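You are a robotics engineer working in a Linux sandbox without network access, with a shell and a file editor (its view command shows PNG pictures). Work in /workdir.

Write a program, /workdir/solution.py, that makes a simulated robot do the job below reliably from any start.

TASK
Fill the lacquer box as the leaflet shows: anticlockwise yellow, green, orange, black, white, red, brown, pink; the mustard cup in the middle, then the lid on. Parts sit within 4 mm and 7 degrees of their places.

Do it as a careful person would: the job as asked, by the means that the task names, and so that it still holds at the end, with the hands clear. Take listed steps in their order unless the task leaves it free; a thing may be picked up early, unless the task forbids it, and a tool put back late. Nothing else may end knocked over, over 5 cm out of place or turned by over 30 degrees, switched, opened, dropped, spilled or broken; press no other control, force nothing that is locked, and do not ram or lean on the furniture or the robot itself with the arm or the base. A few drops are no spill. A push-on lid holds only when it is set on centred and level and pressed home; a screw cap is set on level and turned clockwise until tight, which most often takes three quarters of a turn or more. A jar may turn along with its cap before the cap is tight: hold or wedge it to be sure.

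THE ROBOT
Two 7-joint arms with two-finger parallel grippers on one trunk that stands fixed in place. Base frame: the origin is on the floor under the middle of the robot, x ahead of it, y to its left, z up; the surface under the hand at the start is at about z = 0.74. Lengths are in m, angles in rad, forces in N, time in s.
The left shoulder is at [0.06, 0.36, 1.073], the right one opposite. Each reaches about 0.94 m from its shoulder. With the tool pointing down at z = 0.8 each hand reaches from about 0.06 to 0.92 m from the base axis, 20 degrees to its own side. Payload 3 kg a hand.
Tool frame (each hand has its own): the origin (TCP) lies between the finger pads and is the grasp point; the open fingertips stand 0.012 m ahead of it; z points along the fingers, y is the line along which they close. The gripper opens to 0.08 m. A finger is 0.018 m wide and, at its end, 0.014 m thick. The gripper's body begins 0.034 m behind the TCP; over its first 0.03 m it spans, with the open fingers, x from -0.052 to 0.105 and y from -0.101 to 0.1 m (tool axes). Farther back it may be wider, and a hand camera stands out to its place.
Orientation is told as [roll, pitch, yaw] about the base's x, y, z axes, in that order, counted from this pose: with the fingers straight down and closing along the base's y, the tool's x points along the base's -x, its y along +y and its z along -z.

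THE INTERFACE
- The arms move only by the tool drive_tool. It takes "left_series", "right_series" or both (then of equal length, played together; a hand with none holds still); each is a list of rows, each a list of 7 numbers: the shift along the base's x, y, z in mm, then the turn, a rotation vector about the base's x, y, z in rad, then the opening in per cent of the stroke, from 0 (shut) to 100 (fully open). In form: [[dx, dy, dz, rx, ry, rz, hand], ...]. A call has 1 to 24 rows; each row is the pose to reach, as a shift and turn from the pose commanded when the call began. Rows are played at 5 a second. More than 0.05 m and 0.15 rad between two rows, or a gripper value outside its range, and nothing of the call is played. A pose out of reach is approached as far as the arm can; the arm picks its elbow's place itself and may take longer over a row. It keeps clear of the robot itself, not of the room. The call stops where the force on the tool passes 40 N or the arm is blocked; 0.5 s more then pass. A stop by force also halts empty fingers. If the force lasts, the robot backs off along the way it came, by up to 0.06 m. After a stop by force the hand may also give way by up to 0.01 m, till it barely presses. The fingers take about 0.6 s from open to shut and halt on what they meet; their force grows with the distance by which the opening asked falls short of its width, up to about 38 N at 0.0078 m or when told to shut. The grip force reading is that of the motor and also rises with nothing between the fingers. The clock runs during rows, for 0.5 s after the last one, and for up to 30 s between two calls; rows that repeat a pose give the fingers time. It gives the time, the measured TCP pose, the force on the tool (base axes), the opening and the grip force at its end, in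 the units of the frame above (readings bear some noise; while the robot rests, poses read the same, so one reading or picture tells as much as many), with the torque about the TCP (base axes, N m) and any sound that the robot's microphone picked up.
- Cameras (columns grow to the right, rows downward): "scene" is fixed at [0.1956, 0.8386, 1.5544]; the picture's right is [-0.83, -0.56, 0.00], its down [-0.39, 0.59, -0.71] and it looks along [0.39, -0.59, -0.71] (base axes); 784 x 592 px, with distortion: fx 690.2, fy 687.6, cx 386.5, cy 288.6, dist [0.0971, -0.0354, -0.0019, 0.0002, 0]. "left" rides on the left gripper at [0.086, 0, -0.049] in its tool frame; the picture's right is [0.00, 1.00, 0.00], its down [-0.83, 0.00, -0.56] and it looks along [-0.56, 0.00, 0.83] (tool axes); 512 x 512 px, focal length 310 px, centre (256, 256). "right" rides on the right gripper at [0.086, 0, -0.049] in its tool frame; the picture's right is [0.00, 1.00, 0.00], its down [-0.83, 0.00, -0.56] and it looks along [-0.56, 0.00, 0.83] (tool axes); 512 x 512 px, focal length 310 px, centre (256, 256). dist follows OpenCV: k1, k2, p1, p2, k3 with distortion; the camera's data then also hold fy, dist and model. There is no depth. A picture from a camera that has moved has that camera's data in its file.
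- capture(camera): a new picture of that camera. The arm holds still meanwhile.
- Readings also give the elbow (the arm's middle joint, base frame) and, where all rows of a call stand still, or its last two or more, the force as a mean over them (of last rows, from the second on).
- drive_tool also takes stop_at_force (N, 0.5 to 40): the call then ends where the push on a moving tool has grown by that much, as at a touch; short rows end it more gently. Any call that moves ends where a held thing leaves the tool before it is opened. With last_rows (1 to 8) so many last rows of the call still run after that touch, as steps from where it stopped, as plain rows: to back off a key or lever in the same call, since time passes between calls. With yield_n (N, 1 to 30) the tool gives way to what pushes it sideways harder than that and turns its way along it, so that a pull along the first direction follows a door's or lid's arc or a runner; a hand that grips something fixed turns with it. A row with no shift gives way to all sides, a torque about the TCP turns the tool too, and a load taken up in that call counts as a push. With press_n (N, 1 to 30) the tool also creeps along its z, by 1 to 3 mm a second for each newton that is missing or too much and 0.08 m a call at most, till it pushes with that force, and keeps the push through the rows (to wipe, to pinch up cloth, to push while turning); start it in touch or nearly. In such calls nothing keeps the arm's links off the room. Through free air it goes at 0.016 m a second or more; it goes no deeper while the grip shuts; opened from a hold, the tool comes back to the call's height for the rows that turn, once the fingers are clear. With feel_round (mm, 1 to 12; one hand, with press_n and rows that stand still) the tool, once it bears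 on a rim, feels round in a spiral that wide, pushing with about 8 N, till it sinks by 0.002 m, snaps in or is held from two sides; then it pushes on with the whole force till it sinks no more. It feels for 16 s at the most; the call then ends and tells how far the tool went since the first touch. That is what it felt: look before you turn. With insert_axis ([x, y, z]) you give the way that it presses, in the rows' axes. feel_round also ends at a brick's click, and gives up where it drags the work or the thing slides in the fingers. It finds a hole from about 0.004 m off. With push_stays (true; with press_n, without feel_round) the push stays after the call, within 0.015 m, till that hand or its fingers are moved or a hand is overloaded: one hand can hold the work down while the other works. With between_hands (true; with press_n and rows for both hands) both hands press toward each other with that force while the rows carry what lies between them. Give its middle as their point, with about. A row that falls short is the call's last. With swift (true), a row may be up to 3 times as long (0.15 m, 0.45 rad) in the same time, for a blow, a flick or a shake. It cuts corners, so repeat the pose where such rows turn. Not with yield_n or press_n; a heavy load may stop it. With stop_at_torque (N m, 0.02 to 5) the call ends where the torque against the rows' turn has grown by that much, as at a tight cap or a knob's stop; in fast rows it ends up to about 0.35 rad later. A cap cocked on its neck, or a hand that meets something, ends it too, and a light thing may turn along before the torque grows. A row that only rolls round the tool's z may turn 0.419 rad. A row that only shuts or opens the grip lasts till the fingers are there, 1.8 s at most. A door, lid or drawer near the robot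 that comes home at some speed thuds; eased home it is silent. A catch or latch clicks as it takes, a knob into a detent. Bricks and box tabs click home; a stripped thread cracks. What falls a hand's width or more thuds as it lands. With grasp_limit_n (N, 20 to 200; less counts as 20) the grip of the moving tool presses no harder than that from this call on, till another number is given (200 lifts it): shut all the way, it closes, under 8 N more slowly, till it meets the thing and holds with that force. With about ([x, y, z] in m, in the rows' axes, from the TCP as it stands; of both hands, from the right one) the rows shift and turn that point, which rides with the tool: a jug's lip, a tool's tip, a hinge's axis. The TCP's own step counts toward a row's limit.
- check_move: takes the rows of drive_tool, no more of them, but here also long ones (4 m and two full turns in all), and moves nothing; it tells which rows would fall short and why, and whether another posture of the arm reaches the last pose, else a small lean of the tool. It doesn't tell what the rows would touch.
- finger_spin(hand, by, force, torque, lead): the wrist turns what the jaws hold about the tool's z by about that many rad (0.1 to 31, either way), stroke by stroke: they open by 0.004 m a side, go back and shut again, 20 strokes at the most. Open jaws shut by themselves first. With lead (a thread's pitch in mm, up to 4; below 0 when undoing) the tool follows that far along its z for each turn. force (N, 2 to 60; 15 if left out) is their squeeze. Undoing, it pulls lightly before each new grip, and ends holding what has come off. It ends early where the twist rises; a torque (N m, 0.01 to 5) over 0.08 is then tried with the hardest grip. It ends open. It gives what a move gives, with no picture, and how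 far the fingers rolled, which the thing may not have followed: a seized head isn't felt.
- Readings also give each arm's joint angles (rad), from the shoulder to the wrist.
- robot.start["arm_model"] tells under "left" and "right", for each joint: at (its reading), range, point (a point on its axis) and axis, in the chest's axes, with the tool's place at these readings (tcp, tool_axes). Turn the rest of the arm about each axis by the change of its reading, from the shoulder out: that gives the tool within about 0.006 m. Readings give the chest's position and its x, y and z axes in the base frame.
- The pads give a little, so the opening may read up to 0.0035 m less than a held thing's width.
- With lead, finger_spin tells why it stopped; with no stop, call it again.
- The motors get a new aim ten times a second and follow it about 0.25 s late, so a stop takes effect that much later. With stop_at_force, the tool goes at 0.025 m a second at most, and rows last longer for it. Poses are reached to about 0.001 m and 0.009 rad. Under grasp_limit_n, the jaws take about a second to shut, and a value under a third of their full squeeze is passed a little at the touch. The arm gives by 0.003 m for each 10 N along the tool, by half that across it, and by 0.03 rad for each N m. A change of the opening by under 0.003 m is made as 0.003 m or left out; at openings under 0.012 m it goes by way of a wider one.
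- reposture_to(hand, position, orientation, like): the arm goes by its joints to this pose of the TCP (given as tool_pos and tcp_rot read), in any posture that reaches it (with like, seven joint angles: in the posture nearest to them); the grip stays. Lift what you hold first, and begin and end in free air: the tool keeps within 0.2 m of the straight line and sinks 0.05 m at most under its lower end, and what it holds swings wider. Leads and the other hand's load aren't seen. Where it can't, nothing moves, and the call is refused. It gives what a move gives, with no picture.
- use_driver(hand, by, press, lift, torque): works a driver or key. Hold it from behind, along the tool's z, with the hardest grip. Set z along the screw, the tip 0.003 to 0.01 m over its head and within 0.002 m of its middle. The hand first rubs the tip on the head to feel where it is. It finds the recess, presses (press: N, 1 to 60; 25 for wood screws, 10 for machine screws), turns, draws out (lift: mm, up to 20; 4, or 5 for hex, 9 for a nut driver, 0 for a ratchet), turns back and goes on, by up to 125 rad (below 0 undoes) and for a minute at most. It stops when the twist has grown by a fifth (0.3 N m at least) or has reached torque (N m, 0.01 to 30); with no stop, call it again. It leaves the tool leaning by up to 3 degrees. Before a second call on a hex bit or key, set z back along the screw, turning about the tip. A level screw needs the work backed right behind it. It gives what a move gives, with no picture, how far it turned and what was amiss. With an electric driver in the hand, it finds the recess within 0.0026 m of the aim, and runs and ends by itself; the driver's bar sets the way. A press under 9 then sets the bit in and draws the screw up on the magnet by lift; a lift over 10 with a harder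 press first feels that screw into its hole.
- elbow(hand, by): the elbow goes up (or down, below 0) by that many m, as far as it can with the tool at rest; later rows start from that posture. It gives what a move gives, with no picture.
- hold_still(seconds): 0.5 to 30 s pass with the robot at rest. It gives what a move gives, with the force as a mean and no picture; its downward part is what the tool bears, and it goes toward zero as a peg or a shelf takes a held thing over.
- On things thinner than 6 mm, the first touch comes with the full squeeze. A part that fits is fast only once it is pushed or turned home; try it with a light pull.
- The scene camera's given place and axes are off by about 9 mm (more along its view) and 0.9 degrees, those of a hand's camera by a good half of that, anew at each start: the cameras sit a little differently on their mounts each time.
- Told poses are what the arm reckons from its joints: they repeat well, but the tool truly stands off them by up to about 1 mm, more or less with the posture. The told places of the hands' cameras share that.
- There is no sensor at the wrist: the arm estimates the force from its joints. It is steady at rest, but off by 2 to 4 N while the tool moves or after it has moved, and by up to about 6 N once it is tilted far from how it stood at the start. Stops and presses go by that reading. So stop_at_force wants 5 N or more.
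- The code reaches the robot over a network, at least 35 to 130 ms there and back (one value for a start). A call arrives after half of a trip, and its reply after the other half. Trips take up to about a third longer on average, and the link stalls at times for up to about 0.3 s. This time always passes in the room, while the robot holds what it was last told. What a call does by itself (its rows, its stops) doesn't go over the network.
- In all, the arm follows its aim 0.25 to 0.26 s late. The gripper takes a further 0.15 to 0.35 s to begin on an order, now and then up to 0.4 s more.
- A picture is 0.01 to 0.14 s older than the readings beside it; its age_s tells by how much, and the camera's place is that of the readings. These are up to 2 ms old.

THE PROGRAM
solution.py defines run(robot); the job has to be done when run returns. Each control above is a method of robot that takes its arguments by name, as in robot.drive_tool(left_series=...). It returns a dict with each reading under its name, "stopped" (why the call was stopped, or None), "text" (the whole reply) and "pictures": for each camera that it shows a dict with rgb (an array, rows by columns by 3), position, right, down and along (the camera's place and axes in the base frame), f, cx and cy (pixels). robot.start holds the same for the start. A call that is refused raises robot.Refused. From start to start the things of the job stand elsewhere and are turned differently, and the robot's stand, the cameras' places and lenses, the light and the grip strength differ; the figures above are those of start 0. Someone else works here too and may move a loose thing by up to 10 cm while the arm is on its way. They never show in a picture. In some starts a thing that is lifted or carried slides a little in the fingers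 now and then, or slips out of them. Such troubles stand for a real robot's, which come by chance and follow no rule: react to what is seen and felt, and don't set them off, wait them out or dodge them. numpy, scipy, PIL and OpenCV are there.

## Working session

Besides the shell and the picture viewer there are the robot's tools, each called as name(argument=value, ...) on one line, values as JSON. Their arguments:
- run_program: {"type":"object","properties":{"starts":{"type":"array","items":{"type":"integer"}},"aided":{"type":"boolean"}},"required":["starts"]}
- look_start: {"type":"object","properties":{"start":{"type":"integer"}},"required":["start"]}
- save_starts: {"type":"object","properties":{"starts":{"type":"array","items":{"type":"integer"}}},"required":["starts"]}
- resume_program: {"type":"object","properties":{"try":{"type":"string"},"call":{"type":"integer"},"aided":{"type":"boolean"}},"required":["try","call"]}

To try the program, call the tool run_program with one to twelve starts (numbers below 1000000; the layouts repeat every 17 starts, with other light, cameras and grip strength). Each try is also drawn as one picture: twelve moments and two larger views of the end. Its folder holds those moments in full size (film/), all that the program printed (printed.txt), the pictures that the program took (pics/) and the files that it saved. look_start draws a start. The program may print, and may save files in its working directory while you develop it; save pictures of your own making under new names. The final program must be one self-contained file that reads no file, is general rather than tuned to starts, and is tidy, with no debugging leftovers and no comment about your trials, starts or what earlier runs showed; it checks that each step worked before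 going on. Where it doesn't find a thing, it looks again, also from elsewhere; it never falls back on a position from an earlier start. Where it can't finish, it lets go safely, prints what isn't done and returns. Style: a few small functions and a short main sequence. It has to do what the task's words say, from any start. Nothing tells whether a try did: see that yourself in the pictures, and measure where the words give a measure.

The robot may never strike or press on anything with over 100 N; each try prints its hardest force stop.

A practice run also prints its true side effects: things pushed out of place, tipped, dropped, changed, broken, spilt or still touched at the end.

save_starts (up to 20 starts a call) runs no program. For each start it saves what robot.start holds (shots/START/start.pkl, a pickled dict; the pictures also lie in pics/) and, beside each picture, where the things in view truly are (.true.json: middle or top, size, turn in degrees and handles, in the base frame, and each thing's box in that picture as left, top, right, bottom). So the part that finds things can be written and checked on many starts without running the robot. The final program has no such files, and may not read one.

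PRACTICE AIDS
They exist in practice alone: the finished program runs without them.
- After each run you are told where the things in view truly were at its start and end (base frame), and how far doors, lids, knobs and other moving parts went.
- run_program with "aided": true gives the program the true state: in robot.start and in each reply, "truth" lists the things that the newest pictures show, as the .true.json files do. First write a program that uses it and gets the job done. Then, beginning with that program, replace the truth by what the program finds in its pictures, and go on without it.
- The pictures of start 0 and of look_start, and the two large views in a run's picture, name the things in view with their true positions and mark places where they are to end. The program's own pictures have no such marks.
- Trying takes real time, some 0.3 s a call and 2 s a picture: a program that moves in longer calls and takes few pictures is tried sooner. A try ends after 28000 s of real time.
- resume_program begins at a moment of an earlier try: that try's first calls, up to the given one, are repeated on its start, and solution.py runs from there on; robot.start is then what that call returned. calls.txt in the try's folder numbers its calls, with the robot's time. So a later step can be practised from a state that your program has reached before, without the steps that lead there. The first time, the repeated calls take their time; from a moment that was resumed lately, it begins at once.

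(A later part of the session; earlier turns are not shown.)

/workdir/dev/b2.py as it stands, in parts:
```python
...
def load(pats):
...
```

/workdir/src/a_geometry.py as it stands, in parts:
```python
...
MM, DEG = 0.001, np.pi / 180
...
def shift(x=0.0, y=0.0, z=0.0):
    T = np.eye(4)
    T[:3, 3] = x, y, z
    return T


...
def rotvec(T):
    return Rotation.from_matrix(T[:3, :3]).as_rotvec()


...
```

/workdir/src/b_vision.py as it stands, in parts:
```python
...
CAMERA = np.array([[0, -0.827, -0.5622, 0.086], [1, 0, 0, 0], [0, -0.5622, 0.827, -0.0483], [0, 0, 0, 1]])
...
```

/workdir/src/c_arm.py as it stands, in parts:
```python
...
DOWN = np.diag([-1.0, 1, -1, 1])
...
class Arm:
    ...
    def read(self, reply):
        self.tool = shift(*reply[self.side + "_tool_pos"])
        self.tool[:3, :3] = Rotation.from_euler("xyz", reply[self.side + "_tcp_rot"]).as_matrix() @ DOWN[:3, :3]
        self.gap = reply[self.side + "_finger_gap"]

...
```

```bash
cd /workdir && cat src/d_scene.py src/e_job.py
```

```text
# ---------------------------------------------------------------- what stands where

LOOSE = np.array([7 * MM, 7 * MM, 6 * MM, 0.15, 0.15, 0.1])
LEVEL = np.array([7 * MM, 7 * MM, 0.8 * MM, 0.003, 0.003, 0.08])
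PINCHED = np.array([3 * MM, 0.7 * MM, 4 * MM, 0.025, 0.08, 0.025])


def raised(pose, by):
    return shift(z=by) @ pose


def upright(pose, z):
    return shift(*pose[:2, 3], z) @ turn(z=heading(pose))


def coloured_as(name, view, pose, others):
    shape = SHAPES[name]
    return shape not in (DISH, CUP) or food(view, shape, pose, others) in (("yellow", "orange") if shape is CUP else [name])


def candidates(view, shape, lift):
    """Rough poses at which that shape may stand in a view, about `lift` above the board."""
    eye, ahead = view.camera[:3, 3], view.camera[:3, 2]
    x, y, _ = eye + ahead * (BOARD + DISH.height - eye[2]) / min(ahead[2], -0.5)
    if shape is LEAFLET:
        frames = [shift(foot, eye[1], TABLE) @ turn(y=-60 * DEG) @ shift(0.153, 0, -shape.height)
                  for foot in np.arange(0.75, 1.05, 0.006)]
        return search(view, shape, frames, 0.15, 2, 4 * MM)
    yaws = {DISH: range(0, 360, 6), CUP: [0]}.get(shape, range(-21, 24, 3))
    frames = [shift(x, y, BOARD + lift - (3 * MM if shape in (DISH, CUP) else 0)) @ turn(z=yaw * DEG) for yaw in yaws]
    span = min(1.1 * (eye[2] - BOARD), 0.3)
    return search(view, shape, frames, span, *{DISH: (14, 2 * MM), CUP: (5, 2 * MM)}.get(shape, (2, 3 * MM)))


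class Scene:
    """The things' poses as last seen. `missing` names those that are yet to be found, or found again."""

    def __init__(self):
        self.poses, self.missing = {}, set(SHAPES)

    def others(self, *names):
        return [(SHAPES[name], pose) for name, pose in self.poses.items() if name not in (*names, *self.missing)]

    def note(self, name, pose):
        """Keep a thing's new pose. What sits in the box goes along with it."""
        if name == "box" and name in self.poses:
            pose = pose @ turn(z=wrap(heading(pose) - heading(self.poses[name]), BOX.period) - heading(pose) + heading(self.poses[name]))
            for part in [part for part in STEPS if self.seated(part)]:
                self.poses[part] = pose @ inv(self.poses[name]) @ self.poses[part]
        self.poses[name] = pose
        self.missing.discard(name)

    def measure(self, view, shape, guess, others):
        """The best fit near a guess. Standing level is preferred, where that fits about as well."""
        if shape in (BOX, LEAFLET):
            return fit(view, shape, upright(guess, BOARD) if shape is BOX else guess, LEVEL, others)
        free = fit(view, shape, guess, LOOSE * [1, 1, 1, *[0.3 if shape is LID else 1] * 3], others)
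        boxed = "box" in self.poses and apart(guess, self.poses["box"]) < 0.1
        floors = [seat("lid" if shape is LID else "cup", self.poses["box"])[2, 3]] if boxed else [TABLE, BOARD]
        level = max((fit(view, shape, upright(guess, z), LEVEL, others) for z in floors), key=lambda found: found.score)
        return level if level.score > free.score - 0.04 else free

    def discover(self, view, names, lift=0.0):
        """Search a whole view for the missing ones among these things."""
        for shape in dict.fromkeys(SHAPES[name] for name in names if name in self.missing):
            for score, guess in candidates(view, shape, lift):
                wanted = [name for name in names if name in self.missing and SHAPES[name] is shape]
                if wanted and score > (0.28 if shape is DISH else 0.35):
                    others = [] if shape is LID else self.others()
                    found = self.measure(view, shape, guess, others)
                    agree, shown = {BOX: (0.75, 0.2 if "box" in self.poses else 0.5), LID: (0.65, 0.5), LEAFLET: (0.6, 0.5)}.get(shape, (0.8, 0.65))
                    for name in wanted:
                        if found.agree > agree and found.shown > shown and coloured_as(name, view, found.pose, others):
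                            self.note(name, found.pose)

    def refresh(self, view, name, held=(), least=0.25):
        """Measure a thing anew. Tells whether it was seen; it goes missing if its place shows without it."""
        others = [] if name == "lid" else self.others(name) + list(held)
        found = self.measure(view, SHAPES[name], self.poses[name], others)
        if found.shown > least and found.agree > 0.62 and coloured_as(name, view, found.pose, others):
            self.note(name, found.pose)
            return True
        if found.shown > 0.7 and found.agree < 0.6:
            self.missing.add(name)
        return False

    def clearance(self, points, *but):
        """How far the points are from the board and from all things but those named."""
        middle = points.mean(0)
        return min([points[:, 2].min() - BOARD + 5 * MM] + [
            shape.distance(apply(inv(pose), points)).min() for shape, pose in self.others(*but)
            if norm(pose[:3, 3] - middle) < 0.22 + 1.5 * shape.distances.max()])

    def seated(self, name):
        if name in self.missing:
            return False
        shape, off = SHAPES[name], inv(seat(name, self.poses["box"])) @ self.poses[name]
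        heights = apply(off, shape.ring(0, 0)[:, 0])[:, 2]
        return (norm(apply(off, [0, 0, shape.height / 2])[:2]) < 3.8 * MM and np.abs(heights).max() < 4 * MM
                and abs(wrap(heading(off), shape.period)) < 6 * DEG)


# ---------------------------------------------------------------- the job

Plan = namedtuple("Plan", "name arm grip spot")  # spot: where it is set aside; None to set it in its place
CRUISE, CARRY = 0.875, BOARD + 0.072
SURVEY = [(0.7, 0.2), (0.66, 0.47), *product((0.6, 0.78, 0.41), (0.02, -0.2)), *product((0.45, 0.8), (0.25, 0.5))]


class Job:
    def __init__(self, robot):
        self.left, self.right = Arm(robot, "left"), Arm(robot, "right")
        self.scene, self.failed, self.spots = Scene(), [], []

    # ---- moving about

    def travel(self, arm, goal, height=CRUISE):
        """Up, across and down to the goal, round the leaflet, with the other arm out of the way."""
        other = self.right if arm is self.left else self.left
        if goal is not arm.rest and apart(other.tool, other.rest) > 0.02:
            self.travel(other, other.rest)
        start, end = (raised(pose, max(height - pose[2, 3], 0)) for pose in (arm.tool, goal))
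        routes = [[start, end, goal]] + [[start, shift(-back) @ start, shift(-back) @ end, end, goal] for back in (0.08, 0.16)]
        for route in routes:
            if "leaflet" in self.scene.missing or all(
                    LEAFLET.distance(apply(inv(self.scene.poses["leaflet"]) @ pose, hand_points(OPEN))).min() > 0.01
                    for pose in arm.path(route[:-1])[3:]):
                break
        return arm.move(*route)

    def look_at(self, arm, x, y, yaw=0.0, height=0.27, slant=0.2):
        """A view from above with that spot in it, more slanted where the arm needs it."""
        for slant in np.arange(slant, 0.9, 0.1):
            tool = hand_at(0, 0, 0, yaw, 0.596 - slant)
            ray = (tool @ CAMERA @ turn(x=0.14))[:3, 2]
            tool[:3, 3] = [x, y, BOARD] + ray * height / ray[2] - (tool @ CAMERA)[:3, 3]
            if arm.reaches(tool) and self.scene.clearance(apply(tool, hand_points(OPEN))) > 0.02:
                break
        arm.opening = OPEN
        self.travel(arm, tool)
        return arm.view()

    # ---- finding things

    def prepare(self):
        """Calibrate the cameras, and find the box and the leaflet."""
        scene, left = self.scene, self.left
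        for arm in left, self.right:
            arm.move(arm.rest)
        self.right.calibrate()
        self.right.move(self.right.rest)
        finger_views = left.calibrate()
        for _ in range(3):
            self.find(["box"])
            views = [self.look_at(left, *scene.poses["box"][:2, 3], yaw, 0.24) for yaw in (-2.0, 0.0)]
            mount, box, agree = mount_from_box(finger_views, views, left.mount, upright(scene.poses["box"], BOARD))
            if agree > 0.7:
                left.mount, scene.poses["box"] = mount, box
                break
            scene.missing.add("box")
        x, y, _ = scene.poses["box"][:3, 3]
        self.spots = [shift(x - back, side, TABLE) for back in (0.26, 0.31) for side in np.arange(-0.12, 0.4, 0.04)]
        for back, side in (0.1, 0), (0.15, -0.1), (0.15, 0.1), (0.2, 0):
            self.travel(left, hand_at(x - back, y + side, 0.98, pitch=-0.6))
            scene.discover(left.view(), ["leaflet"])
            if "leaflet" not in scene.missing:
                return
        raise Trouble("the leaflet is not to be found")

    def find(self, names=SHAPES):
        """Look for the missing things: first where they last were, then all over the table."""
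        scene = self.scene
        lost = [scene.poses[name][:2, 3] for name in names if name in scene.missing and name in scene.poses]
        looks = [(spot, yaw, lift) for yaw, lift in ((0, 0), (0.8, 0.02), (-0.8, 0.035)) for spot in lost]
        looks += [(spot, yaw, lift) for yaw, lift in ((0, 0), (0.8, 0), (-0.8, 0.02)) for spot in SURVEY]
        for (x, y), yaw, lift in looks:
            if scene.missing.isdisjoint(names):
                return
            view = self.look_at(self.left if y > 0.1 else self.right, x, y, yaw, 0.33 if y > 0.35 else 0.27, 0.5 if yaw else 0.2)
            for height in {0, lift}:
                scene.discover(view, names, height)
        if not scene.missing.isdisjoint(names):
            raise Trouble("not found: " + ", ".join(scene.missing.intersection(names)))

    def box_is_filled(self):
        """Look the box over. What does not show in its place goes missing."""
        scene, doubtful = self.scene, ["box"] + STEPS[:-1]
        for yaw in 0.0, -0.8, 0.8:
            view = self.look_at(self.left, *scene.poses["box"][:2, 3], yaw, 0.2, 0.55)
            doubtful = [name for name in doubtful if not (scene.refresh(view, name, least=0.1) and (name == "box" or scene.seated(name)))]
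            if not doubtful:
                return True
        scene.missing.update(doubtful)
        return False

    # ---- planning

    def room(self, arm, name, pose, tool, opening, held=False):
        """The hand's clearance at a grip on a thing at `pose` and on the way there; 0 if out of reach."""
        tools = [pose @ shift(z=up) @ tool for up in (0, 0.012, 0.03, 0.07)]
        if not (arm.reaches(tools[0]) and arm.reaches(tools[-1])):
            return 0.0
        but = [name] if held or name == "lid" else []
        return min(self.scene.clearance(apply(tool, hand_points(opening)), *but) for tool in tools)

    def place_for(self, name, held):
        """The part's place, turned (if it is round or eight-sided) to suit the left hand."""
        place, period = seat(name, self.scene.poses["box"]), SHAPES[name].period
        return place @ turn(z=period * np.round(-heading(place @ inv(held) @ DOWN) / period))

    def fits_in(self, name, held):
        return self.room(self.left, name, self.place_for(name, held), inv(held), 0.062, True) > 1 * MM

    def free_spot(self, name, arm, held):
        """A pose on the table before the box where this hand can leave a thing, and the left can take it."""
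        scene = self.scene
        square = [grip for grip in GRIPS[SHAPES[name]] if grip.cost == 0]
        for spot in sorted(self.spots, key=lambda spot: apart(spot, scene.poses[name]) + apart(spot, scene.poses["box"])):
            if name == "lid" or min(other.distance(apply(inv(pose) @ spot, [0, 0, 0.02])) for other, pose in scene.others(name)) < 0.085:
                continue
            for yaw in sorted(np.arange(-180, 180, 30) * DEG, key=abs):
                pose = spot @ turn(z=yaw - heading(inv(held) @ DOWN))
                if self.room(arm, name, pose, inv(held), 0.07, True) > 5 * MM and any(
                        self.room(self.left, name, pose, grip.tool, grip.opening, True) > 8 * MM for grip in square):
                    return pose
        return None

    def plan(self, name, aside):
        """The best way to move a thing: straight to its place if the left hand can, else to a free spot."""
        pose, best, least = self.scene.poses[name], None, np.inf
        for grip, arm in product(GRIPS[SHAPES[name]], (self.left, self.right)):
            if grip.cost >= least:
                break
            room, tool = self.room(arm, name, pose, grip.tool, grip.opening), pose @ grip.tool
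            cost = grip.cost + 5 * max(1 - room / 0.007, 0) + 0.1 * abs(arm.coordinates(tool)[5] - arm.coordinates(arm.tool)[5])
            cost += 1.5 * sum(norm(inv(tool) @ old - np.eye(4)) < 0.1 for old in self.failed)
            if room < 1.5 * MM or cost >= least:
                continue
            if not aside and arm is self.left and grip.cost < 2.5 and self.fits_in(name, grip.held):
                best, least = Plan(name, arm, grip, None), cost
            elif cost + 3 < least and (spot := self.free_spot(name, arm, grip.held)) is not None:
                best, least = Plan(name, arm, grip, spot), cost + 3
        return best

    def next_move(self, name):
        """A plan for that thing, or for a neighbour that is in its way."""
        poses = self.scene.poses
        neighbours = sorted(set(STEPS[:-1]) - {name}, key=lambda other: apart(poses[other], poses[name]))
        for other in [name] + neighbours[:3]:
            if plan := self.plan(other, aside=other != name):
                return plan
        raise Trouble(f"no way to take {name}")

    # ---- taking and setting down

    def approach(self, plan):
        """Close in on the thing, measuring it and its neighbours on the way. Tells whether the jaws are round it."""
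        (name, arm, grip, _), scene = plan, self.scene
        arm.opening, was_seated = grip.opening, scene.seated(name)
        for up in 0.085, 0.035:
            goal = scene.poses[name] @ shift(z=up) @ grip.tool
            if not (self.travel(arm, goal) if up > 0.05 else arm.move(goal)):
                return False
            view = arm.view()
            if not scene.refresh(view, name):
                scene.missing.add(name)
            for other in STEPS[:-1] if up > 0.05 else []:
                if other != name and not scene.seated(other) and apart(scene.poses[other], scene.poses[name]) < 0.13:
                    scene.refresh(view, other, least=0.6)
            if scene.missing or scene.seated(name) > was_seated or self.room(arm, name, scene.poses[name], grip.tool, grip.opening) < 1 * MM:
                return False
        return arm.feel(*(scene.poses[name] @ shift(z=up) @ grip.tool for up in (0.02, 0)))

    def held_pose(self, arm, name, view, *guesses):
        """Measure how the thing sits in the fingers; None if it is not there."""
        shape = SHAPES[name]
        askew = shape is DISH and abs(arm.gap - 0.0547) > 1 * MM
        others = [] if shape is LID else self.scene.others(name)
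        found = max((fit(view, shape, view.tool @ held, LOOSE / 2 if askew else PINCHED, others, view.tool) for held in guesses),
                    key=lambda found: found.score)
        return inv(view.tool) @ found.pose if arm.gap > 0.01 and found.agree > 0.55 else None

    def lower(self, arm, held, goal):
        """Lower the held thing till it touches. Tells whether it has come down to its goal."""
        height = (arm.tool @ held)[2, 3] - goal[2, 3]
        arm.feel(*(raised(goal, up) @ inv(held) for up in (max(height - 5 * MM, 0), -1.5 * MM)), force=14)
        return (arm.tool @ held)[2, 3] - goal[2, 3] < 3 * MM

    def hover(self, arm, held, goal):
        over = raised(goal, CARRY - goal[2, 3]) @ inv(held)
        return self.travel(arm, over, over[2, 3])

    def deliver(self, plan, held):
        """Bring the held thing over its goal and lower it there. Gives its pose in the hand, and whether it is down."""
        (name, arm, _, spot), scene = plan, self.scene
        for _ in range(4):
            arrived = self.hover(arm, held, self.place_for(name, held) if spot is None else spot)
            view = arm.view()
            if (measured := self.held_pose(arm, name, view, held)) is None:
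                break
            held = measured
            if not arrived:
                continue
            if spot is None and not scene.refresh(view, "box", [(SHAPES[name], view.tool @ held)] * (name != "lid"), 0.1):
                scene.missing.add("box")
                break
            if self.lower(arm, held, self.place_for(name, held) if spot is None else spot):
                return held, True
        return held, False

    def let_go(self, arm, name, held):
        """Open the jaws a little, draw back, and see how the thing stands."""
        scene = self.scene
        scene.poses[name] = arm.tool @ held
        arm.jaws(min(arm.gap + 0.01, OPEN) if arm.gap > 0.01 else 0.06)
        arm.move(*(raised(arm.tool, up) for up in (0.03, 0.085)))
        if not scene.refresh(arm.view(), name):
            scene.missing.add(name)

    def carry_out(self, plan):
        """Take a thing and set it down as planned; failing that, put it back where it was."""
        (name, arm, grip, _), scene = plan, self.scene
        if not self.approach(plan):
            self.failed.append(scene.poses[name] @ grip.tool)
            return
        arm.jaws(0)
        view, origin = arm.view(), scene.poses[name]
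        held = self.held_pose(arm, name, view, grip.held, inv(view.tool) @ origin)
        if held is None:
            self.failed.append(origin @ grip.tool)
            return self.let_go(arm, name, grip.held)
        origin = view.tool @ held
        scene.missing.add(name)
        held, down = self.deliver(plan, held)
        if not down and arm.gap > 0.01:
            self.hover(arm, held, origin)
            self.lower(arm, held, origin)
        self.let_go(arm, name, held)

    def work(self):
        for _ in range(60):
            self.find()
            name = next((name for name in STEPS if not self.scene.seated(name)), None)
            if name is None:
                return
            if name != "lid" or apart(self.scene.poses["lid"], self.scene.poses["box"]) < 0.1 or self.box_is_filled():
                self.carry_out(self.next_move(name))
        raise Trouble("too many attempts")


def run(robot):
    job = Job(robot)
    try:
        job.prepare()
        job.work()
    except (Trouble, robot.Refused) as trouble:
        print(f"{trouble}; not in place:", ", ".join(name for name in STEPS if not job.scene.seated(name)))
    for arm in job.left, job.right:
        job.travel(arm, arm.rest)
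```

```bash
cd /workdir && cat dev/tail.py dev/build.sh dev/sub.py dev/show.py; cat layouts.txt | head -60
```

```text
# ======================= DEV LOGGING (not in the final file)
import pickle as _pk, time as _time, traceback as _tb
_NAMES={'egg yolk dish':'yellow','cucumber dish':'green','carrot dish':'orange','mushroom dish':'black','radish dish':'white','red pepper dish':'red','beef dish':'brown','shrimp dish':'pink','mustard cup':'cup','lacquer lid':'lid','lacquer box':'box','platter leaflet':'leaflet'}
_S=dict(n=0,truth={},t=0,views=[],ev=[]); _f=None
def _log(*a):
    print(f"[{_S['n']} {_S['t']:.0f}s]",*a,file=_f,flush=True)
def _event(s): _S['ev'].append(s); _log('EVENT',s)
def _p(T): return f"({T[0,3]*1e3:.1f},{T[1,3]*1e3:.1f},{T[2,3]*1e3:.1f} y{heading(T)/DEG:.1f} t{tilt(T)/DEG:.1f})"
def _err(name,T):
    t=_S['truth'].get(name)
    if not t or name=='leaflet': return ''
    e=(apply(T,[0,0,t['size'][2]/2])-t['centre'])*1e3; per={DISH:360,CUP:1e-3}.get(SHAPES[name],45)
    return f"err({e[0]:.1f},{e[1]:.1f},{e[2]:.1f} y{wrap(heading(T)/DEG-t['yaw'],per):.1f} t{t.get('tilt') or 0})"
class _Proxy:
    def __init__(s,r): s.r=r; s.start=r.start; s.Refused=r.Refused
    def __getattr__(s,k):
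        def call(**kw):
            r=getattr(s.r,k)(**kw); _S['n']+=1; _S['t']=r.get('time',_S['t'])
            if k=='capture':
                _S['truth']={_NAMES[t['name']]:t for t in r.get('truth') or [] if t['name'] in _NAMES}; _S['pic']=r['pictures'][kw['camera']]
            else:
                side='left' if 'left_series' in kw else 'right'
                if r['stopped'] or 'short' in r['text'] or 'sound' in r['text'] or 'heard' in r['text']: _log('  call',side,[l[:110] for l in r['text'].split('\n') if not l.startswith(('left','right','chest','time'))],'F',r[side+'_contact_force'])
                _S['last']=r
            return r
        return call
def _wrap(cls,name,after):
    old=getattr(cls,name)
    def new(s,*a,**k):
        r=old(s,*a,**k); after(s,r,*a,**k); return r
    setattr(cls,name,new)
def _view(s,v):
    v.no=len(_S['views']); _S['views'].append(dict(pic={**_S['pic'],'rgb':cv2.imencode('.png',_S['pic']['rgb'])[1]},mount=s.mount,gap=s.gap,side=s.side,truth=_S['truth'],fits=[],call=_S['n']))
_wrap(Arm,'view',_view)
_key=lambda sh:[n for n in SHAPES if SHAPES[n] is sh][0]
def _meas(s,r,view,shape,guess,others):
    _S['fit']=r; _S['views'][view.no]['fits'].append((_key(shape),guess,s.poses.get('box'),[(_key(a),b) for a,b in others],tuple(r)))
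_wrap(Scene,'measure',_meas)
_oldfit=fit
def fit(view,shape,guess,play,others=(),pivot=None):
    r=_oldfit(view,shape,guess,play,others,pivot)
    if pivot is not None:
        _S['hfit'].append(r); _S['views'][view.no]['fits'].append((_key(shape),guess,np.array(play),[(_key(a),b) for a,b in others],tuple(r)))
    return r
_S['hfit']=[]
def _q(): return f"q{_S['fit'].agree:.2f} s{_S['fit'].score:.2f} v{_S['fit'].shown:.2f}"
_wrap(Scene,'refresh',lambda s,r,view,name,*a,**k:_log(f'  v{view.no} refresh',name,r,_q(),_p(_S['fit'].pose),_err(name,_S['fit'].pose),'MISSING' if name in s.missing else ''))
_olddisc=Scene.discover
def _disc(s,view,names,*a):
    m=set(s.missing); _olddisc(s,view,names,*a); _log(f' v{view.no} discover',*a,'left:',sorted(s.missing&set(names)))
    for n in m-s.missing: _log('      found',n,_p(s.poses[n]),_err(n,s.poses[n]))
Scene.discover=_disc
def _held(s,r,arm,name,view,held,*a):
    _S['fit']=f=max(_S['hfit'],key=lambda f:f.score); _S['hfit']=[]
    if r is None: _event(f'v{view.no} not held {name} gap {arm.gap} {_q()}')
    _log(f'  v{view.no} held',name,_q(),'gap',arm.gap,'change',_p(inv(view.tool@held)@f.pose),'at',_p(f.pose),_err(name,f.pose))
_wrap(Job,'held_pose',_held)
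_wrap(Job,'plan',lambda s,r,name,*a,**k:_log('PLAN',name,r and f"{r.arm.side} cost {r.grip.cost:.1f} grip {_p(r.grip.tool@DOWN)} open {r.grip.opening:.3f} spot {r.spot is not None and _p(r.spot)}"))
_wrap(Job,'approach',lambda s,r,p:r or _event('approach '+p.name))
_wrap(Job,'lower',lambda s,r,arm,held,goal,**k:(_log('  lowered',_p(inv(goal)@arm.tool@held)),r or _event('lower')))
_wrap(Job,'deliver',lambda s,r,p,h:r[1] or _event('deliver '+p.name))
_wrap(Job,'box_is_filled',lambda s,r:r or _event('not filled'))
_wrap(Job,'carry_out',lambda s,r,p:_log('END',p.name,'seated',s.scene.seated(p.name),_p(inv(seat(p.name,s.scene.poses['box']))@s.scene.poses[p.name])))
_wrap(Arm,'move',lambda s,r,*w,**k:r or _log('  move',s.side,r,k,'off',_p(inv(w[-1]@DOWN)@s.tool@DOWN),'F',_S['last'][s.side+'_contact_force']))
for _n in ('mount_from_fingers','mount_from_box'):
    def _mk(old,n):
        def new(*a):
            r=old(*a); D=inv(CAMERA)@r[0]; _log(n,(D[:3,3]*1e3).round(1),(rotvec(D)/DEG).round(2),round(r[-1],2),*([_p(r[1]),_err('box',r[1])] if len(r)>2 else [])); return r
        return new
    globals()[_n]=_mk(globals()[_n],_n)
_run=run
def run(robot):
    global _f
    _f=open('log.txt','w'); t=_time.process_time()
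    try: _run(_Proxy(robot))
    except Exception: _log(_tb.format_exc()); print('CRASH',_tb.format_exc()[-300:])
    _pk.dump(_S['views'],open('views.pkl','wb')); print('cpu',round(_time.process_time()-t),'events:',_S['ev'][:6])
cd /workdir; if [ "$1" = final ]; then cat src/*.py > solution.py; else cat src/*.py dev/tail.py $1 > solution.py; fi; python3 -c "import solution" && wc -l solution.py
def sub(f,*pairs):
    s=open('/workdir/src/'+f).read()
    for a,b in pairs:
        assert a in s,a
        s=s.replace(a,b)
    open('/workdir/src/'+f,'w').write(s)
exec(open('dev/lib.py').read())
# show.py run scale cols v[:fitidx|:t] ...
Vs=views(sys.argv[1]); sc=float(sys.argv[2]); ims=[]
for a in sys.argv[4:]:
    k,*j=a.split(':'); e=Vs[int(k)]; v=getview(e)
    if j==['t']: th=[(SHAPES[n],tpose(t)) for n,t in e['truth'].items() if n!='leaflet']
    elif j==['n']: th=[]
    else: th=[(SHAPES[f[0]],f[4][0]) for f in ([e['fits'][int(j[0])]] if j else e['fits'])]
    im=draw(v,th,sc); cv2.putText(im,a,(4,16),0,.6,(255,0,255),2); ims.append(im)
sheet(ims,int(sys.argv[3]))
== start 0 L [0.6056, 0.2666, 1.0336] R [0.6489, -0.1878, 1.0886] scene [0.1956 0.8386 1.5544] (592, 784, 3) 690 309.8 [0.0001, 0.0002, 1.0731]
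   egg yolk dish        [0.674, 0.019, 0.764] [0.077, 0.055, 0.03] -174.0  
   cucumber dish        [0.771, -0.118, 0.764] [0.077, 0.055, 0.03] 21.0  
   carrot dish          [0.522, 0.011, 0.764] [0.077, 0.055, 0.03] -14.0  
   mushroom dish        [0.772, 0.09, 0.764] [0.077, 0.055, 0.03] 0.0  
   radish dish          [0.538, 0.09, 0.764] [0.077, 0.055, 0.03] 0.0  
   red pepper dish      [0.636, -0.156, 0.762] [0.077, 0.055, 0.03] 70.0 11 
   beef dish            [0.538, -0.084, 0.764] [0.077, 0.055, 0.03] 0.0  
   shrimp dish          [0.772, 0.003, 0.764] [0.077, 0.055, 0.03] 0.0  
   mustard cup          [0.655, 0.09, 0.772] [0.054, 0.054, 0.046] -90.0  
   lacquer lid          [0.617, 0.54, 0.788] [0.224, 0.224, 0.078] -74.0  
   lacquer box          [0.655, 0.275, 0.761] [0.224, 0.224, 0.024] -90.0  
   beige platter board  [0.655, 0.265, 0.744] [0.82, 0.34, 0.009] -90.0  
   platter leaflet      [0.932, 0.241, 0.873] [0.42, 0.193, 0.265] -89.0  
== start 1 L [0.6654, 0.1799, 0.9954] R [0.5622, -0.3423, 1.0716] scene [0.307  0.9061 1.4114] (592, 784, 3) 696 309.8 [-0.0002, -0.0, 1.073]
   egg yolk dish        [0.708, -0.134, 0.764] [0.077, 0.055, 0.03] -23.0  
   cucumber dish        [0.856, -0.203, 0.764] [0.077, 0.055, 0.03] -115.0  
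   carrot dish          [0.551, -0.086, 0.764] [0.077, 0.055, 0.03] -132.0  
   mushroom dish        [0.822, -0.01, 0.764] [0.077, 0.055, 0.03] 0.0  
   radish dish          [0.48, 0.004, 0.755] [0.077, 0.055, 0.03] 0.0  
   red pepper dish      [0.721, -0.242, 0.764] [0.077, 0.055, 0.03] -154.0  
   beef dish            [0.588, -0.184, 0.764] [0.077, 0.055, 0.03] 0.0  
   shrimp dish          [0.822, -0.097, 0.764] [0.077, 0.055, 0.03] 0.0  
   mustard cup          [0.675, -0.002, 0.772] [0.054, 0.054, 0.046] -112.0  
   lacquer lid          [0.669, 0.453, 0.788] [0.224, 0.224, 0.078] -85.0  
   lacquer box          [0.705, 0.175, 0.761] [0.224, 0.224, 0.024] -90.0  
   beige platter board  [0.705, 0.165, 0.744] [0.82, 0.34, 0.009] -90.0  
   platter leaflet      [0.982, 0.164, 0.873] [0.42, 0.193, 0.265] -90.0  
== start 2 L [0.6211, 0.2906, 1.0522] R [0.586, -0.2265, 1.0058] scene [0.3846 0.2841 1.8768] (592, 784, 3) 692 309.8 [0.0001, 0.0002, 1.0729]
   egg yolk dish        [0.705, 0.003, 0.764] [0.077, 0.055, 0.03] 0.0  
   cucumber dish        [0.854, -0.121, 0.764] [0.077, 0.055, 0.03] -147.0  
   carrot dish          [0.424, -0.012, 0.755] [0.077, 0.055, 0.03] 79.0  
   mushroom dish        [0.805, 0.083, 0.764] [0.077, 0.055, 0.03] -10.0  
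   radish dish          [0.509, 0.105, 0.755] [0.077, 0.055, 0.03] -157.0  
   red pepper dish      [0.717, -0.114, 0.764] [0.077, 0.055, 0.03] -45.0  
   beef dish            [0.588, -0.084, 0.764] [0.077, 0.055, 0.03] 0.0  
   shrimp dish          [0.851, -0.012, 0.764] [0.077, 0.055, 0.03] 107.0  
   mustard cup          [0.705, 0.09, 0.772] [0.054, 0.054, 0.046] -90.0  
   lacquer lid          [0.685, 0.525, 0.788] [0.224, 0.224, 0.078] -84.0  
   lacquer box          [0.705, 0.275, 0.761] [0.224, 0.224, 0.024] -90.0  
   beige platter board  [0.705, 0.265, 0.744] [0.82, 0.34, 0.009] -90.0  
   platter leaflet      [0.978, 0.265, 0.873] [0.42, 0.193, 0.265] -90.0  
== start 3 L [0.5789, 0.262, 1.0745] R [0.4953, -0.2156, 1.0076] scene [0.2007 0.2678 2.2219] (592, 784, 3) 798 309.8 [0.0001, -0.0001, 1.073]
   egg yolk dish        [0.655, -0.047, 0.764] [0.077, 0.055, 0.03] 0.0  
   cucumber dish        [0.838, -0.207, 0.76] [0.077, 0.055, 0.03] -70.0 14 
   carrot dish          [0.542, -0.029, 0.764] [0.077, 0.055, 0.03] -33.0  
   mushroom dish        [0.772, 0.04, 0.764] [0.077, 0.055, 0.03] 0.0  
   radish dish          [0.501, 0.064, 0.764] [0.077, 0.055, 0.03] 7.0  
   red pepper dish      [0.744, -0.183, 0.764] [0.077, 0.055, 0.03] 106.0  
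   beef dish            [0.375, -0.014, 0.755] [0.077, 0.055, 0.03] -88.0  
   shrimp dish          [0.801, -0.051, 0.764] [0.077, 0.055, 0.03] 165.0  
   mustard cup          [0.658, 0.056, 0.772] [0.054, 0.054, 0.046] -63.0  
   lacquer lid          [0.61, 0.49, 0.788] [0.224, 0.224, 0.078] 0.0  
   lacquer box          [0.655, 0.225, 0.761] [0.224, 0.224, 0.024] -90.0  
   beige platter board  [0.655, 0.215, 0.744] [0.82, 0.34, 0.009] -90.0  
   platter leaflet      [0.928, 0.215, 0.873] [0.42, 0.193, 0.265] -90.0  
== start 4 L [0.6047, 0.3508, 1.0057] R [0.5077, -0.1176, 1.0207] scene [ 0.4436 -0.5475  1.4308] (592, 784, 3) 680 309.8 [0.0, 0.0, 1.073]
   egg yolk dish        [0.754, -0.058, 0.764] [0.077, 0.055, 0.03] -33.0  
   cucumber dish        [0.86, -0.156, 0.761] [0.077, 0.055, 0.03] 180.0 17 
   carrot dish          [0.598, -0.098, 0.764] [0.077, 0.055, 0.03] -115.0  
```

```bash
cd /workdir; cat dev/lib.py; ls pics; ls runs/008_start13 runs/008_start13/pics | head -30; ls shots | head -50
```

```text
import pickle,glob,time,os,sys
exec(''.join(open(f).read() for f in sorted(glob.glob('/workdir/src/*.py'))))
NAMES={'egg yolk dish':'yellow','cucumber dish':'green','carrot dish':'orange','mushroom dish':'black','radish dish':'white','red pepper dish':'red','beef dish':'brown','shrimp dish':'pink','mustard cup':'cup','lacquer lid':'lid','lacquer box':'box','platter leaflet':'leaflet'}
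def tpose(t):
    c=t['centre']; return shift(c[0],c[1],c[2]-t['size'][2]/2)@turn(z=t['yaw']*DEG)
def loadlog(d):
    L=pickle.load(open(d+'/log.pkl','rb')); M={}
    cf=d+'/cal.pkl'
    if os.path.exists(cf): M=pickle.load(open(cf,'rb'))
    else:
        for s in ('left','right'):
            vs=[View(e['pic'],CAMERA,e['gap']) for e in L if e['side']==s and e['tag']=='cal'][-2:]
            t=time.time(); M[s],q=mount_from_fingers(vs); D=inv(CAMERA)@M[s]; print(d,s,(D[:3,3]*1e3).round(1),(rotvec(D)/DEG).round(2),round(q,2),round(time.time()-t,1))
        pickle.dump(M,open(cf,'wb'))
    T={}
    for e in L:
        e['view']=View(e['pic'],M[e['side']],e['gap']); e['view'].rgb=e['pic']['rgb']
        for t in e['truth'] or []:
            if t['name'] in NAMES: T[NAMES[t['name']]]=t
    return L,T
def draw(view,things,sc=1.5,mask=False):
    im=cv2.resize((view.image**2*255).astype(np.uint8)[...,::-1],None,fx=sc,fy=sc,interpolation=cv2.INTER_CUBIC)
    if mask:
        cs,_=cv2.findContours(cv2.resize(view.free,None,fx=sc,fy=sc),cv2.RETR_LIST,cv2.CHAIN_APPROX_NONE); cv2.drawContours(im,cs,-1,(255,0,255),1)
    for sh,T in things:
        seg,_=sh.edges((inv(T)@view.camera)[:3,3]); P,_=along(seg,sh.distances.max()/8)
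        for q in view.pixels(T,P):
            if np.abs(q).max()<2000: cv2.circle(im,tuple(np.round(((q+.5)*sc-.5)*16).astype(int).tolist()),14,(255,255,0),-1,cv2.LINE_AA,4)
    return im[::-1,::-1].copy()
def sheet(ims,cols,out='/workdir/pics/a.png'):
    ims=list(ims)
    while len(ims)%cols: ims.append(ims[0]*0)
    cv2.imwrite(out,np.vstack([np.hstack(ims[i:i+cols]) for i in range(0,len(ims),cols)]))
def views(run):
    if not os.path.isdir(run): run=sorted(glob.glob(f'/workdir/runs/*_start{run}'))[-1]
    return pickle.load(open(run+'/views.pkl','rb'))
def getview(e):
    p=dict(e['pic']); p['rgb']=cv2.imdecode(p['rgb'],1); return View(p,e['mount'],e['gap'])
a.png
b.png
c.png
m0.png
m1.png
m2.png
prof_004_start0.png
prof_004_start12.png
prof_004_start7.png
runs/008_start13:
calls.txt
film
film.png
log.txt
pics
printed.txt
solution.py
views.pkl

runs/008_start13/pics:
000_left.json
000_left.png
000_right.json
000_right.png
000_scene.json
000_scene.png
006_right.json
006_right.png
008_right.json
008_right.png
013_left.json
013_left.png
016_left.json
016_left.png
018_left.json
018_left.png
021_left.json
021_left.png
023_left.json
0
1
10
11
12
13
14
15
16
2
3
4
5
6
7
8
9
```

View /workdir/start0/pics/000_scene.png

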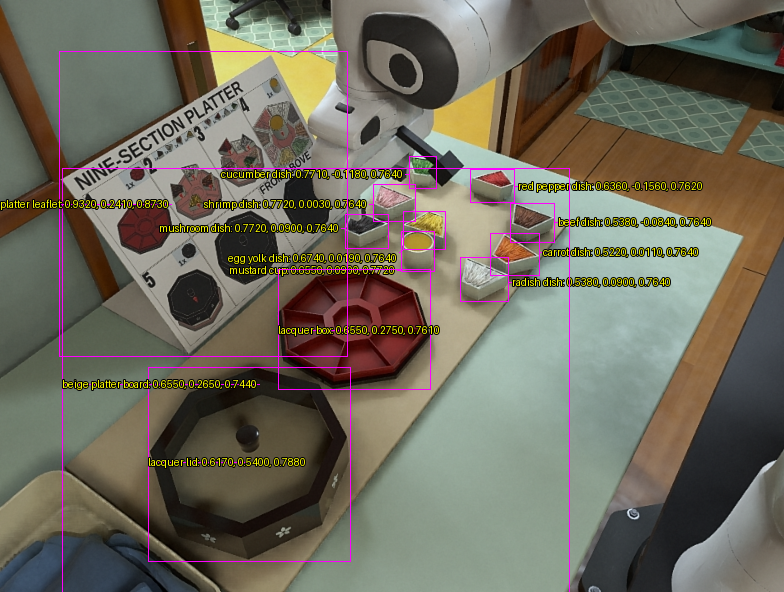

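```bash
cd /workdir && cat > dev/t8.py <<'EOF'
exec(open('dev/lib.py').read())
import json
for s in range(17):
    st=pickle.load(open(f'shots/{s}/start.pkl','rb'))
    out=[]
    for side in 'left','right':
        p=st['pictures'][side]
        told=shift(*p['position']); told[:3,:3]=Rotation.from_matrix(np.array([p['right'],p['down'],p['along']]).T).as_matrix()
        tool=shift(*st[side+'_tool_pos']); tool[:3,:3]=Rotation.from_euler('xyz',st[side+'_tcp_rot']).as_matrix()@DOWN[:3,:3]
        M=inv(tool)@told
        out.append(f"{side} {(M[:3,3]*1e3).round(1)} rot {(rotvec(inv(CAMERA)@M)/DEG).round(2)}")
    print(s,*out)
print(st.keys()); print(st['pictures']['left'].keys()); print(st['text'][:3000])
EOF
python3 dev/t8.py; cat runs/008_start13/pics/013_left.json; sed -n 1,30p runs/008_start13/calls.txt | cut -c1-250
```

```text
0 left [ 85.6   0.6 -48.5] rot [ 0.05 -0.04 -0.16] right [ 86.3   0.1 -48.4] rot [ 0.05  0.   -0.14]
1 left [ 86.   -0.5 -48.5] rot [-0.03  0.04 -0.05] right [ 85.5   0.3 -48.5] rot [ 0.01  0.03 -0.11]
2 left [ 86.3   0.7 -48.1] rot [-0.06 -0.1  -0.01] right [ 86.4  -0.5 -48.5] rot [ 0.05 -0.05  0.04]
3 left [ 85.3  -0.8 -48.2] rot [-0.1   0.08 -0.05] right [ 86.    0.4 -48.1] rot [-0.13  0.12  0.09]
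4 left [ 86.8  -0.3 -48.1] rot [ 0.03 -0.02 -0.11] right [ 85.5  -0.2 -48.4] rot [ 0.07 -0.   -0.08]
5 left [ 86.   -1.1 -48.1] rot [-0.07  0.05 -0.03] right [ 85.5   0.4 -48.3] rot [-0.06  0.05 -0.03]
6 left [ 85.6   0.  -48.2] rot [ 0.01  0.   -0.02] right [ 86.1   0.3 -48.4] rot [-0.05  0.02  0.02]
7 left [ 86.2   0.8 -48.1] rot [-0.06 -0.01  0.04] right [ 86.3  -0.4 -48.3] rot [-0.03 -0.    0.06]
8 left [ 86.   -1.  -48.4] rot [-0.01 -0.07  0.06] right [ 85.8   0.1 -48.5] rot [-0.07 -0.05  0.05]
9 left [ 86.2   0.7 -48.2] rot [-0.01  0.01 -0.  ] right [ 86.2  -0.4 -48.4] rot [ 0.05  0.09 -0.01]
10 left [ 86.6  -0.  -48.3] rot [ 0.03 -0.15 -0.02] right [ 85.9  -0.4 -48.3] rot [-0.03 -0.08 -0.04]
11 left [ 86.9   0.  -48.3] rot [-0.04 -0.02 -0.01] right [ 85.6   0.  -48.7] rot [-0.05 -0.    0.06]
12 left [ 86.1   0.9 -48.3] rot [ 0.07 -0.09  0.03] right [ 86.3  -0.3 -48.2] rot [ 0.05 -0.01  0.03]
13 left [ 84.1   1.  -45.7] rot [ 0.03 -0.15 -0.11] right [ 86.1  -0.4 -48.2] rot [ 0.03 -0.04 -0.12]
14 left [ 85.8  -0.7 -48.5] rot [-0.02 -0.01 -0.13] right [ 85.8   0.3 -48.2] rot [ 0.03 -0.06 -0.13]
15 left [ 86.8   0.  -48.2] rot [-0.03  0.06 -0.05] right [ 85.7  -0.3 -48. ] rot [-0.06 -0.02 -0.04]
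16 left [ 86.8  -0.4 -48.6] rot [-0.08 -0.04 -0.03] right [ 85.8  -0.4 -48.4] rot [-0.05 -0.05 -0.11]
dict_keys(['stopped', 'text', 'time', 'left_tool_pos', 'left_tcp_rot', 'left_contact_force', 'left_torque', 'left_finger_gap', 'left_grasp_force', 'left_joint angles', 'left_elbow', 'right_tool_pos', 'right_tcp_rot', 'right_contact_force', 'right_torque', 'right_finger_gap', 'right_grasp_force', 'right_joint angles', 'right_elbow', 'chest position', 'chest axes', 'pictures', 'arm_model'])
dict_keys(['position', 'right', 'down', 'along', 'f', 'cx', 'cy', 'age_s', 'rgb'])
time: 0.0
left_tool_pos: [0.5076, 0.2183, 0.9998]
left_tcp_rot: [-0.002, 0.0, 0.0]
left_contact_force: [0.0, 0.0, 0.0]
left_torque: [0.0, 0.0, 0.0]
left_finger_gap: 0.0801
left_grasp_force: 0.1
left_joint angles: [0.209, -0.14, 0.096, 2.429, 0.019, 0.852, 0.293]
left_elbow: [0.0951, 0.3449, 1.3971]
right_tool_pos: [0.5831, -0.2208, 1.0484]
right_tcp_rot: [0.0, 0.0, -0.002]
right_contact_force: [0.0, 0.0, 0.0]
right_torque: [0.0, 0.0, 0.0]
right_finger_gap: 0.0801
right_grasp_force: 0.1
right_joint angles: [0.187, 0.003, 0.073, 2.124, 0.0, 1.012, 0.262]
right_elbow: [0.141, -0.339, 1.3891]
chest position: [0.0, 0.0001, 1.073]
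chest axes: [[1.0, -0.0004, 0.0], [0.0004, 1.0, 0.0], [0.0, 0.0, 1.0]]
{"position": [0.3643, 0.2205, 1.0476], "right": [-0.0007, 1.0, -0.0007], "down": [0.9889, 0.0008, 0.1487], "along": [0.1487, -0.0006, -0.9889], "f": 309.8, "cx": 256.0, "cy": 256.0, "age_s": 0.034}1 2.6 s drive_tool
2 4.9 s drive_tool
3 6.9 s drive_tool
4 9.1 s drive_tool
5 9.2 s capture
6 11.5 s drive_tool
7 11.6 s capture
8 14.1 s drive_tool
9 16.2 s drive_tool
10 18.3 s drive_tool
11 18.4 s capture
12 20.4 s drive_tool
13 20.5 s capture
14 24.1 s drive_tool
15 24.1 s capture
16 28.9 s drive_tool
17 29.0 s capture
18 33.6 s drive_tool
19 33.7 s capture
20 36.7 s drive_tool
21 36.8 s capture
22 40.0 s drive_tool
23 40.0 s capture
24 47.6 s drive_tool
25 47.7 s capture
26 54.0 s drive_tool
27 58.0 s drive_tool
28 58.0 s capture
29 64.1 s drive_tool
30 64.2 s capture
```

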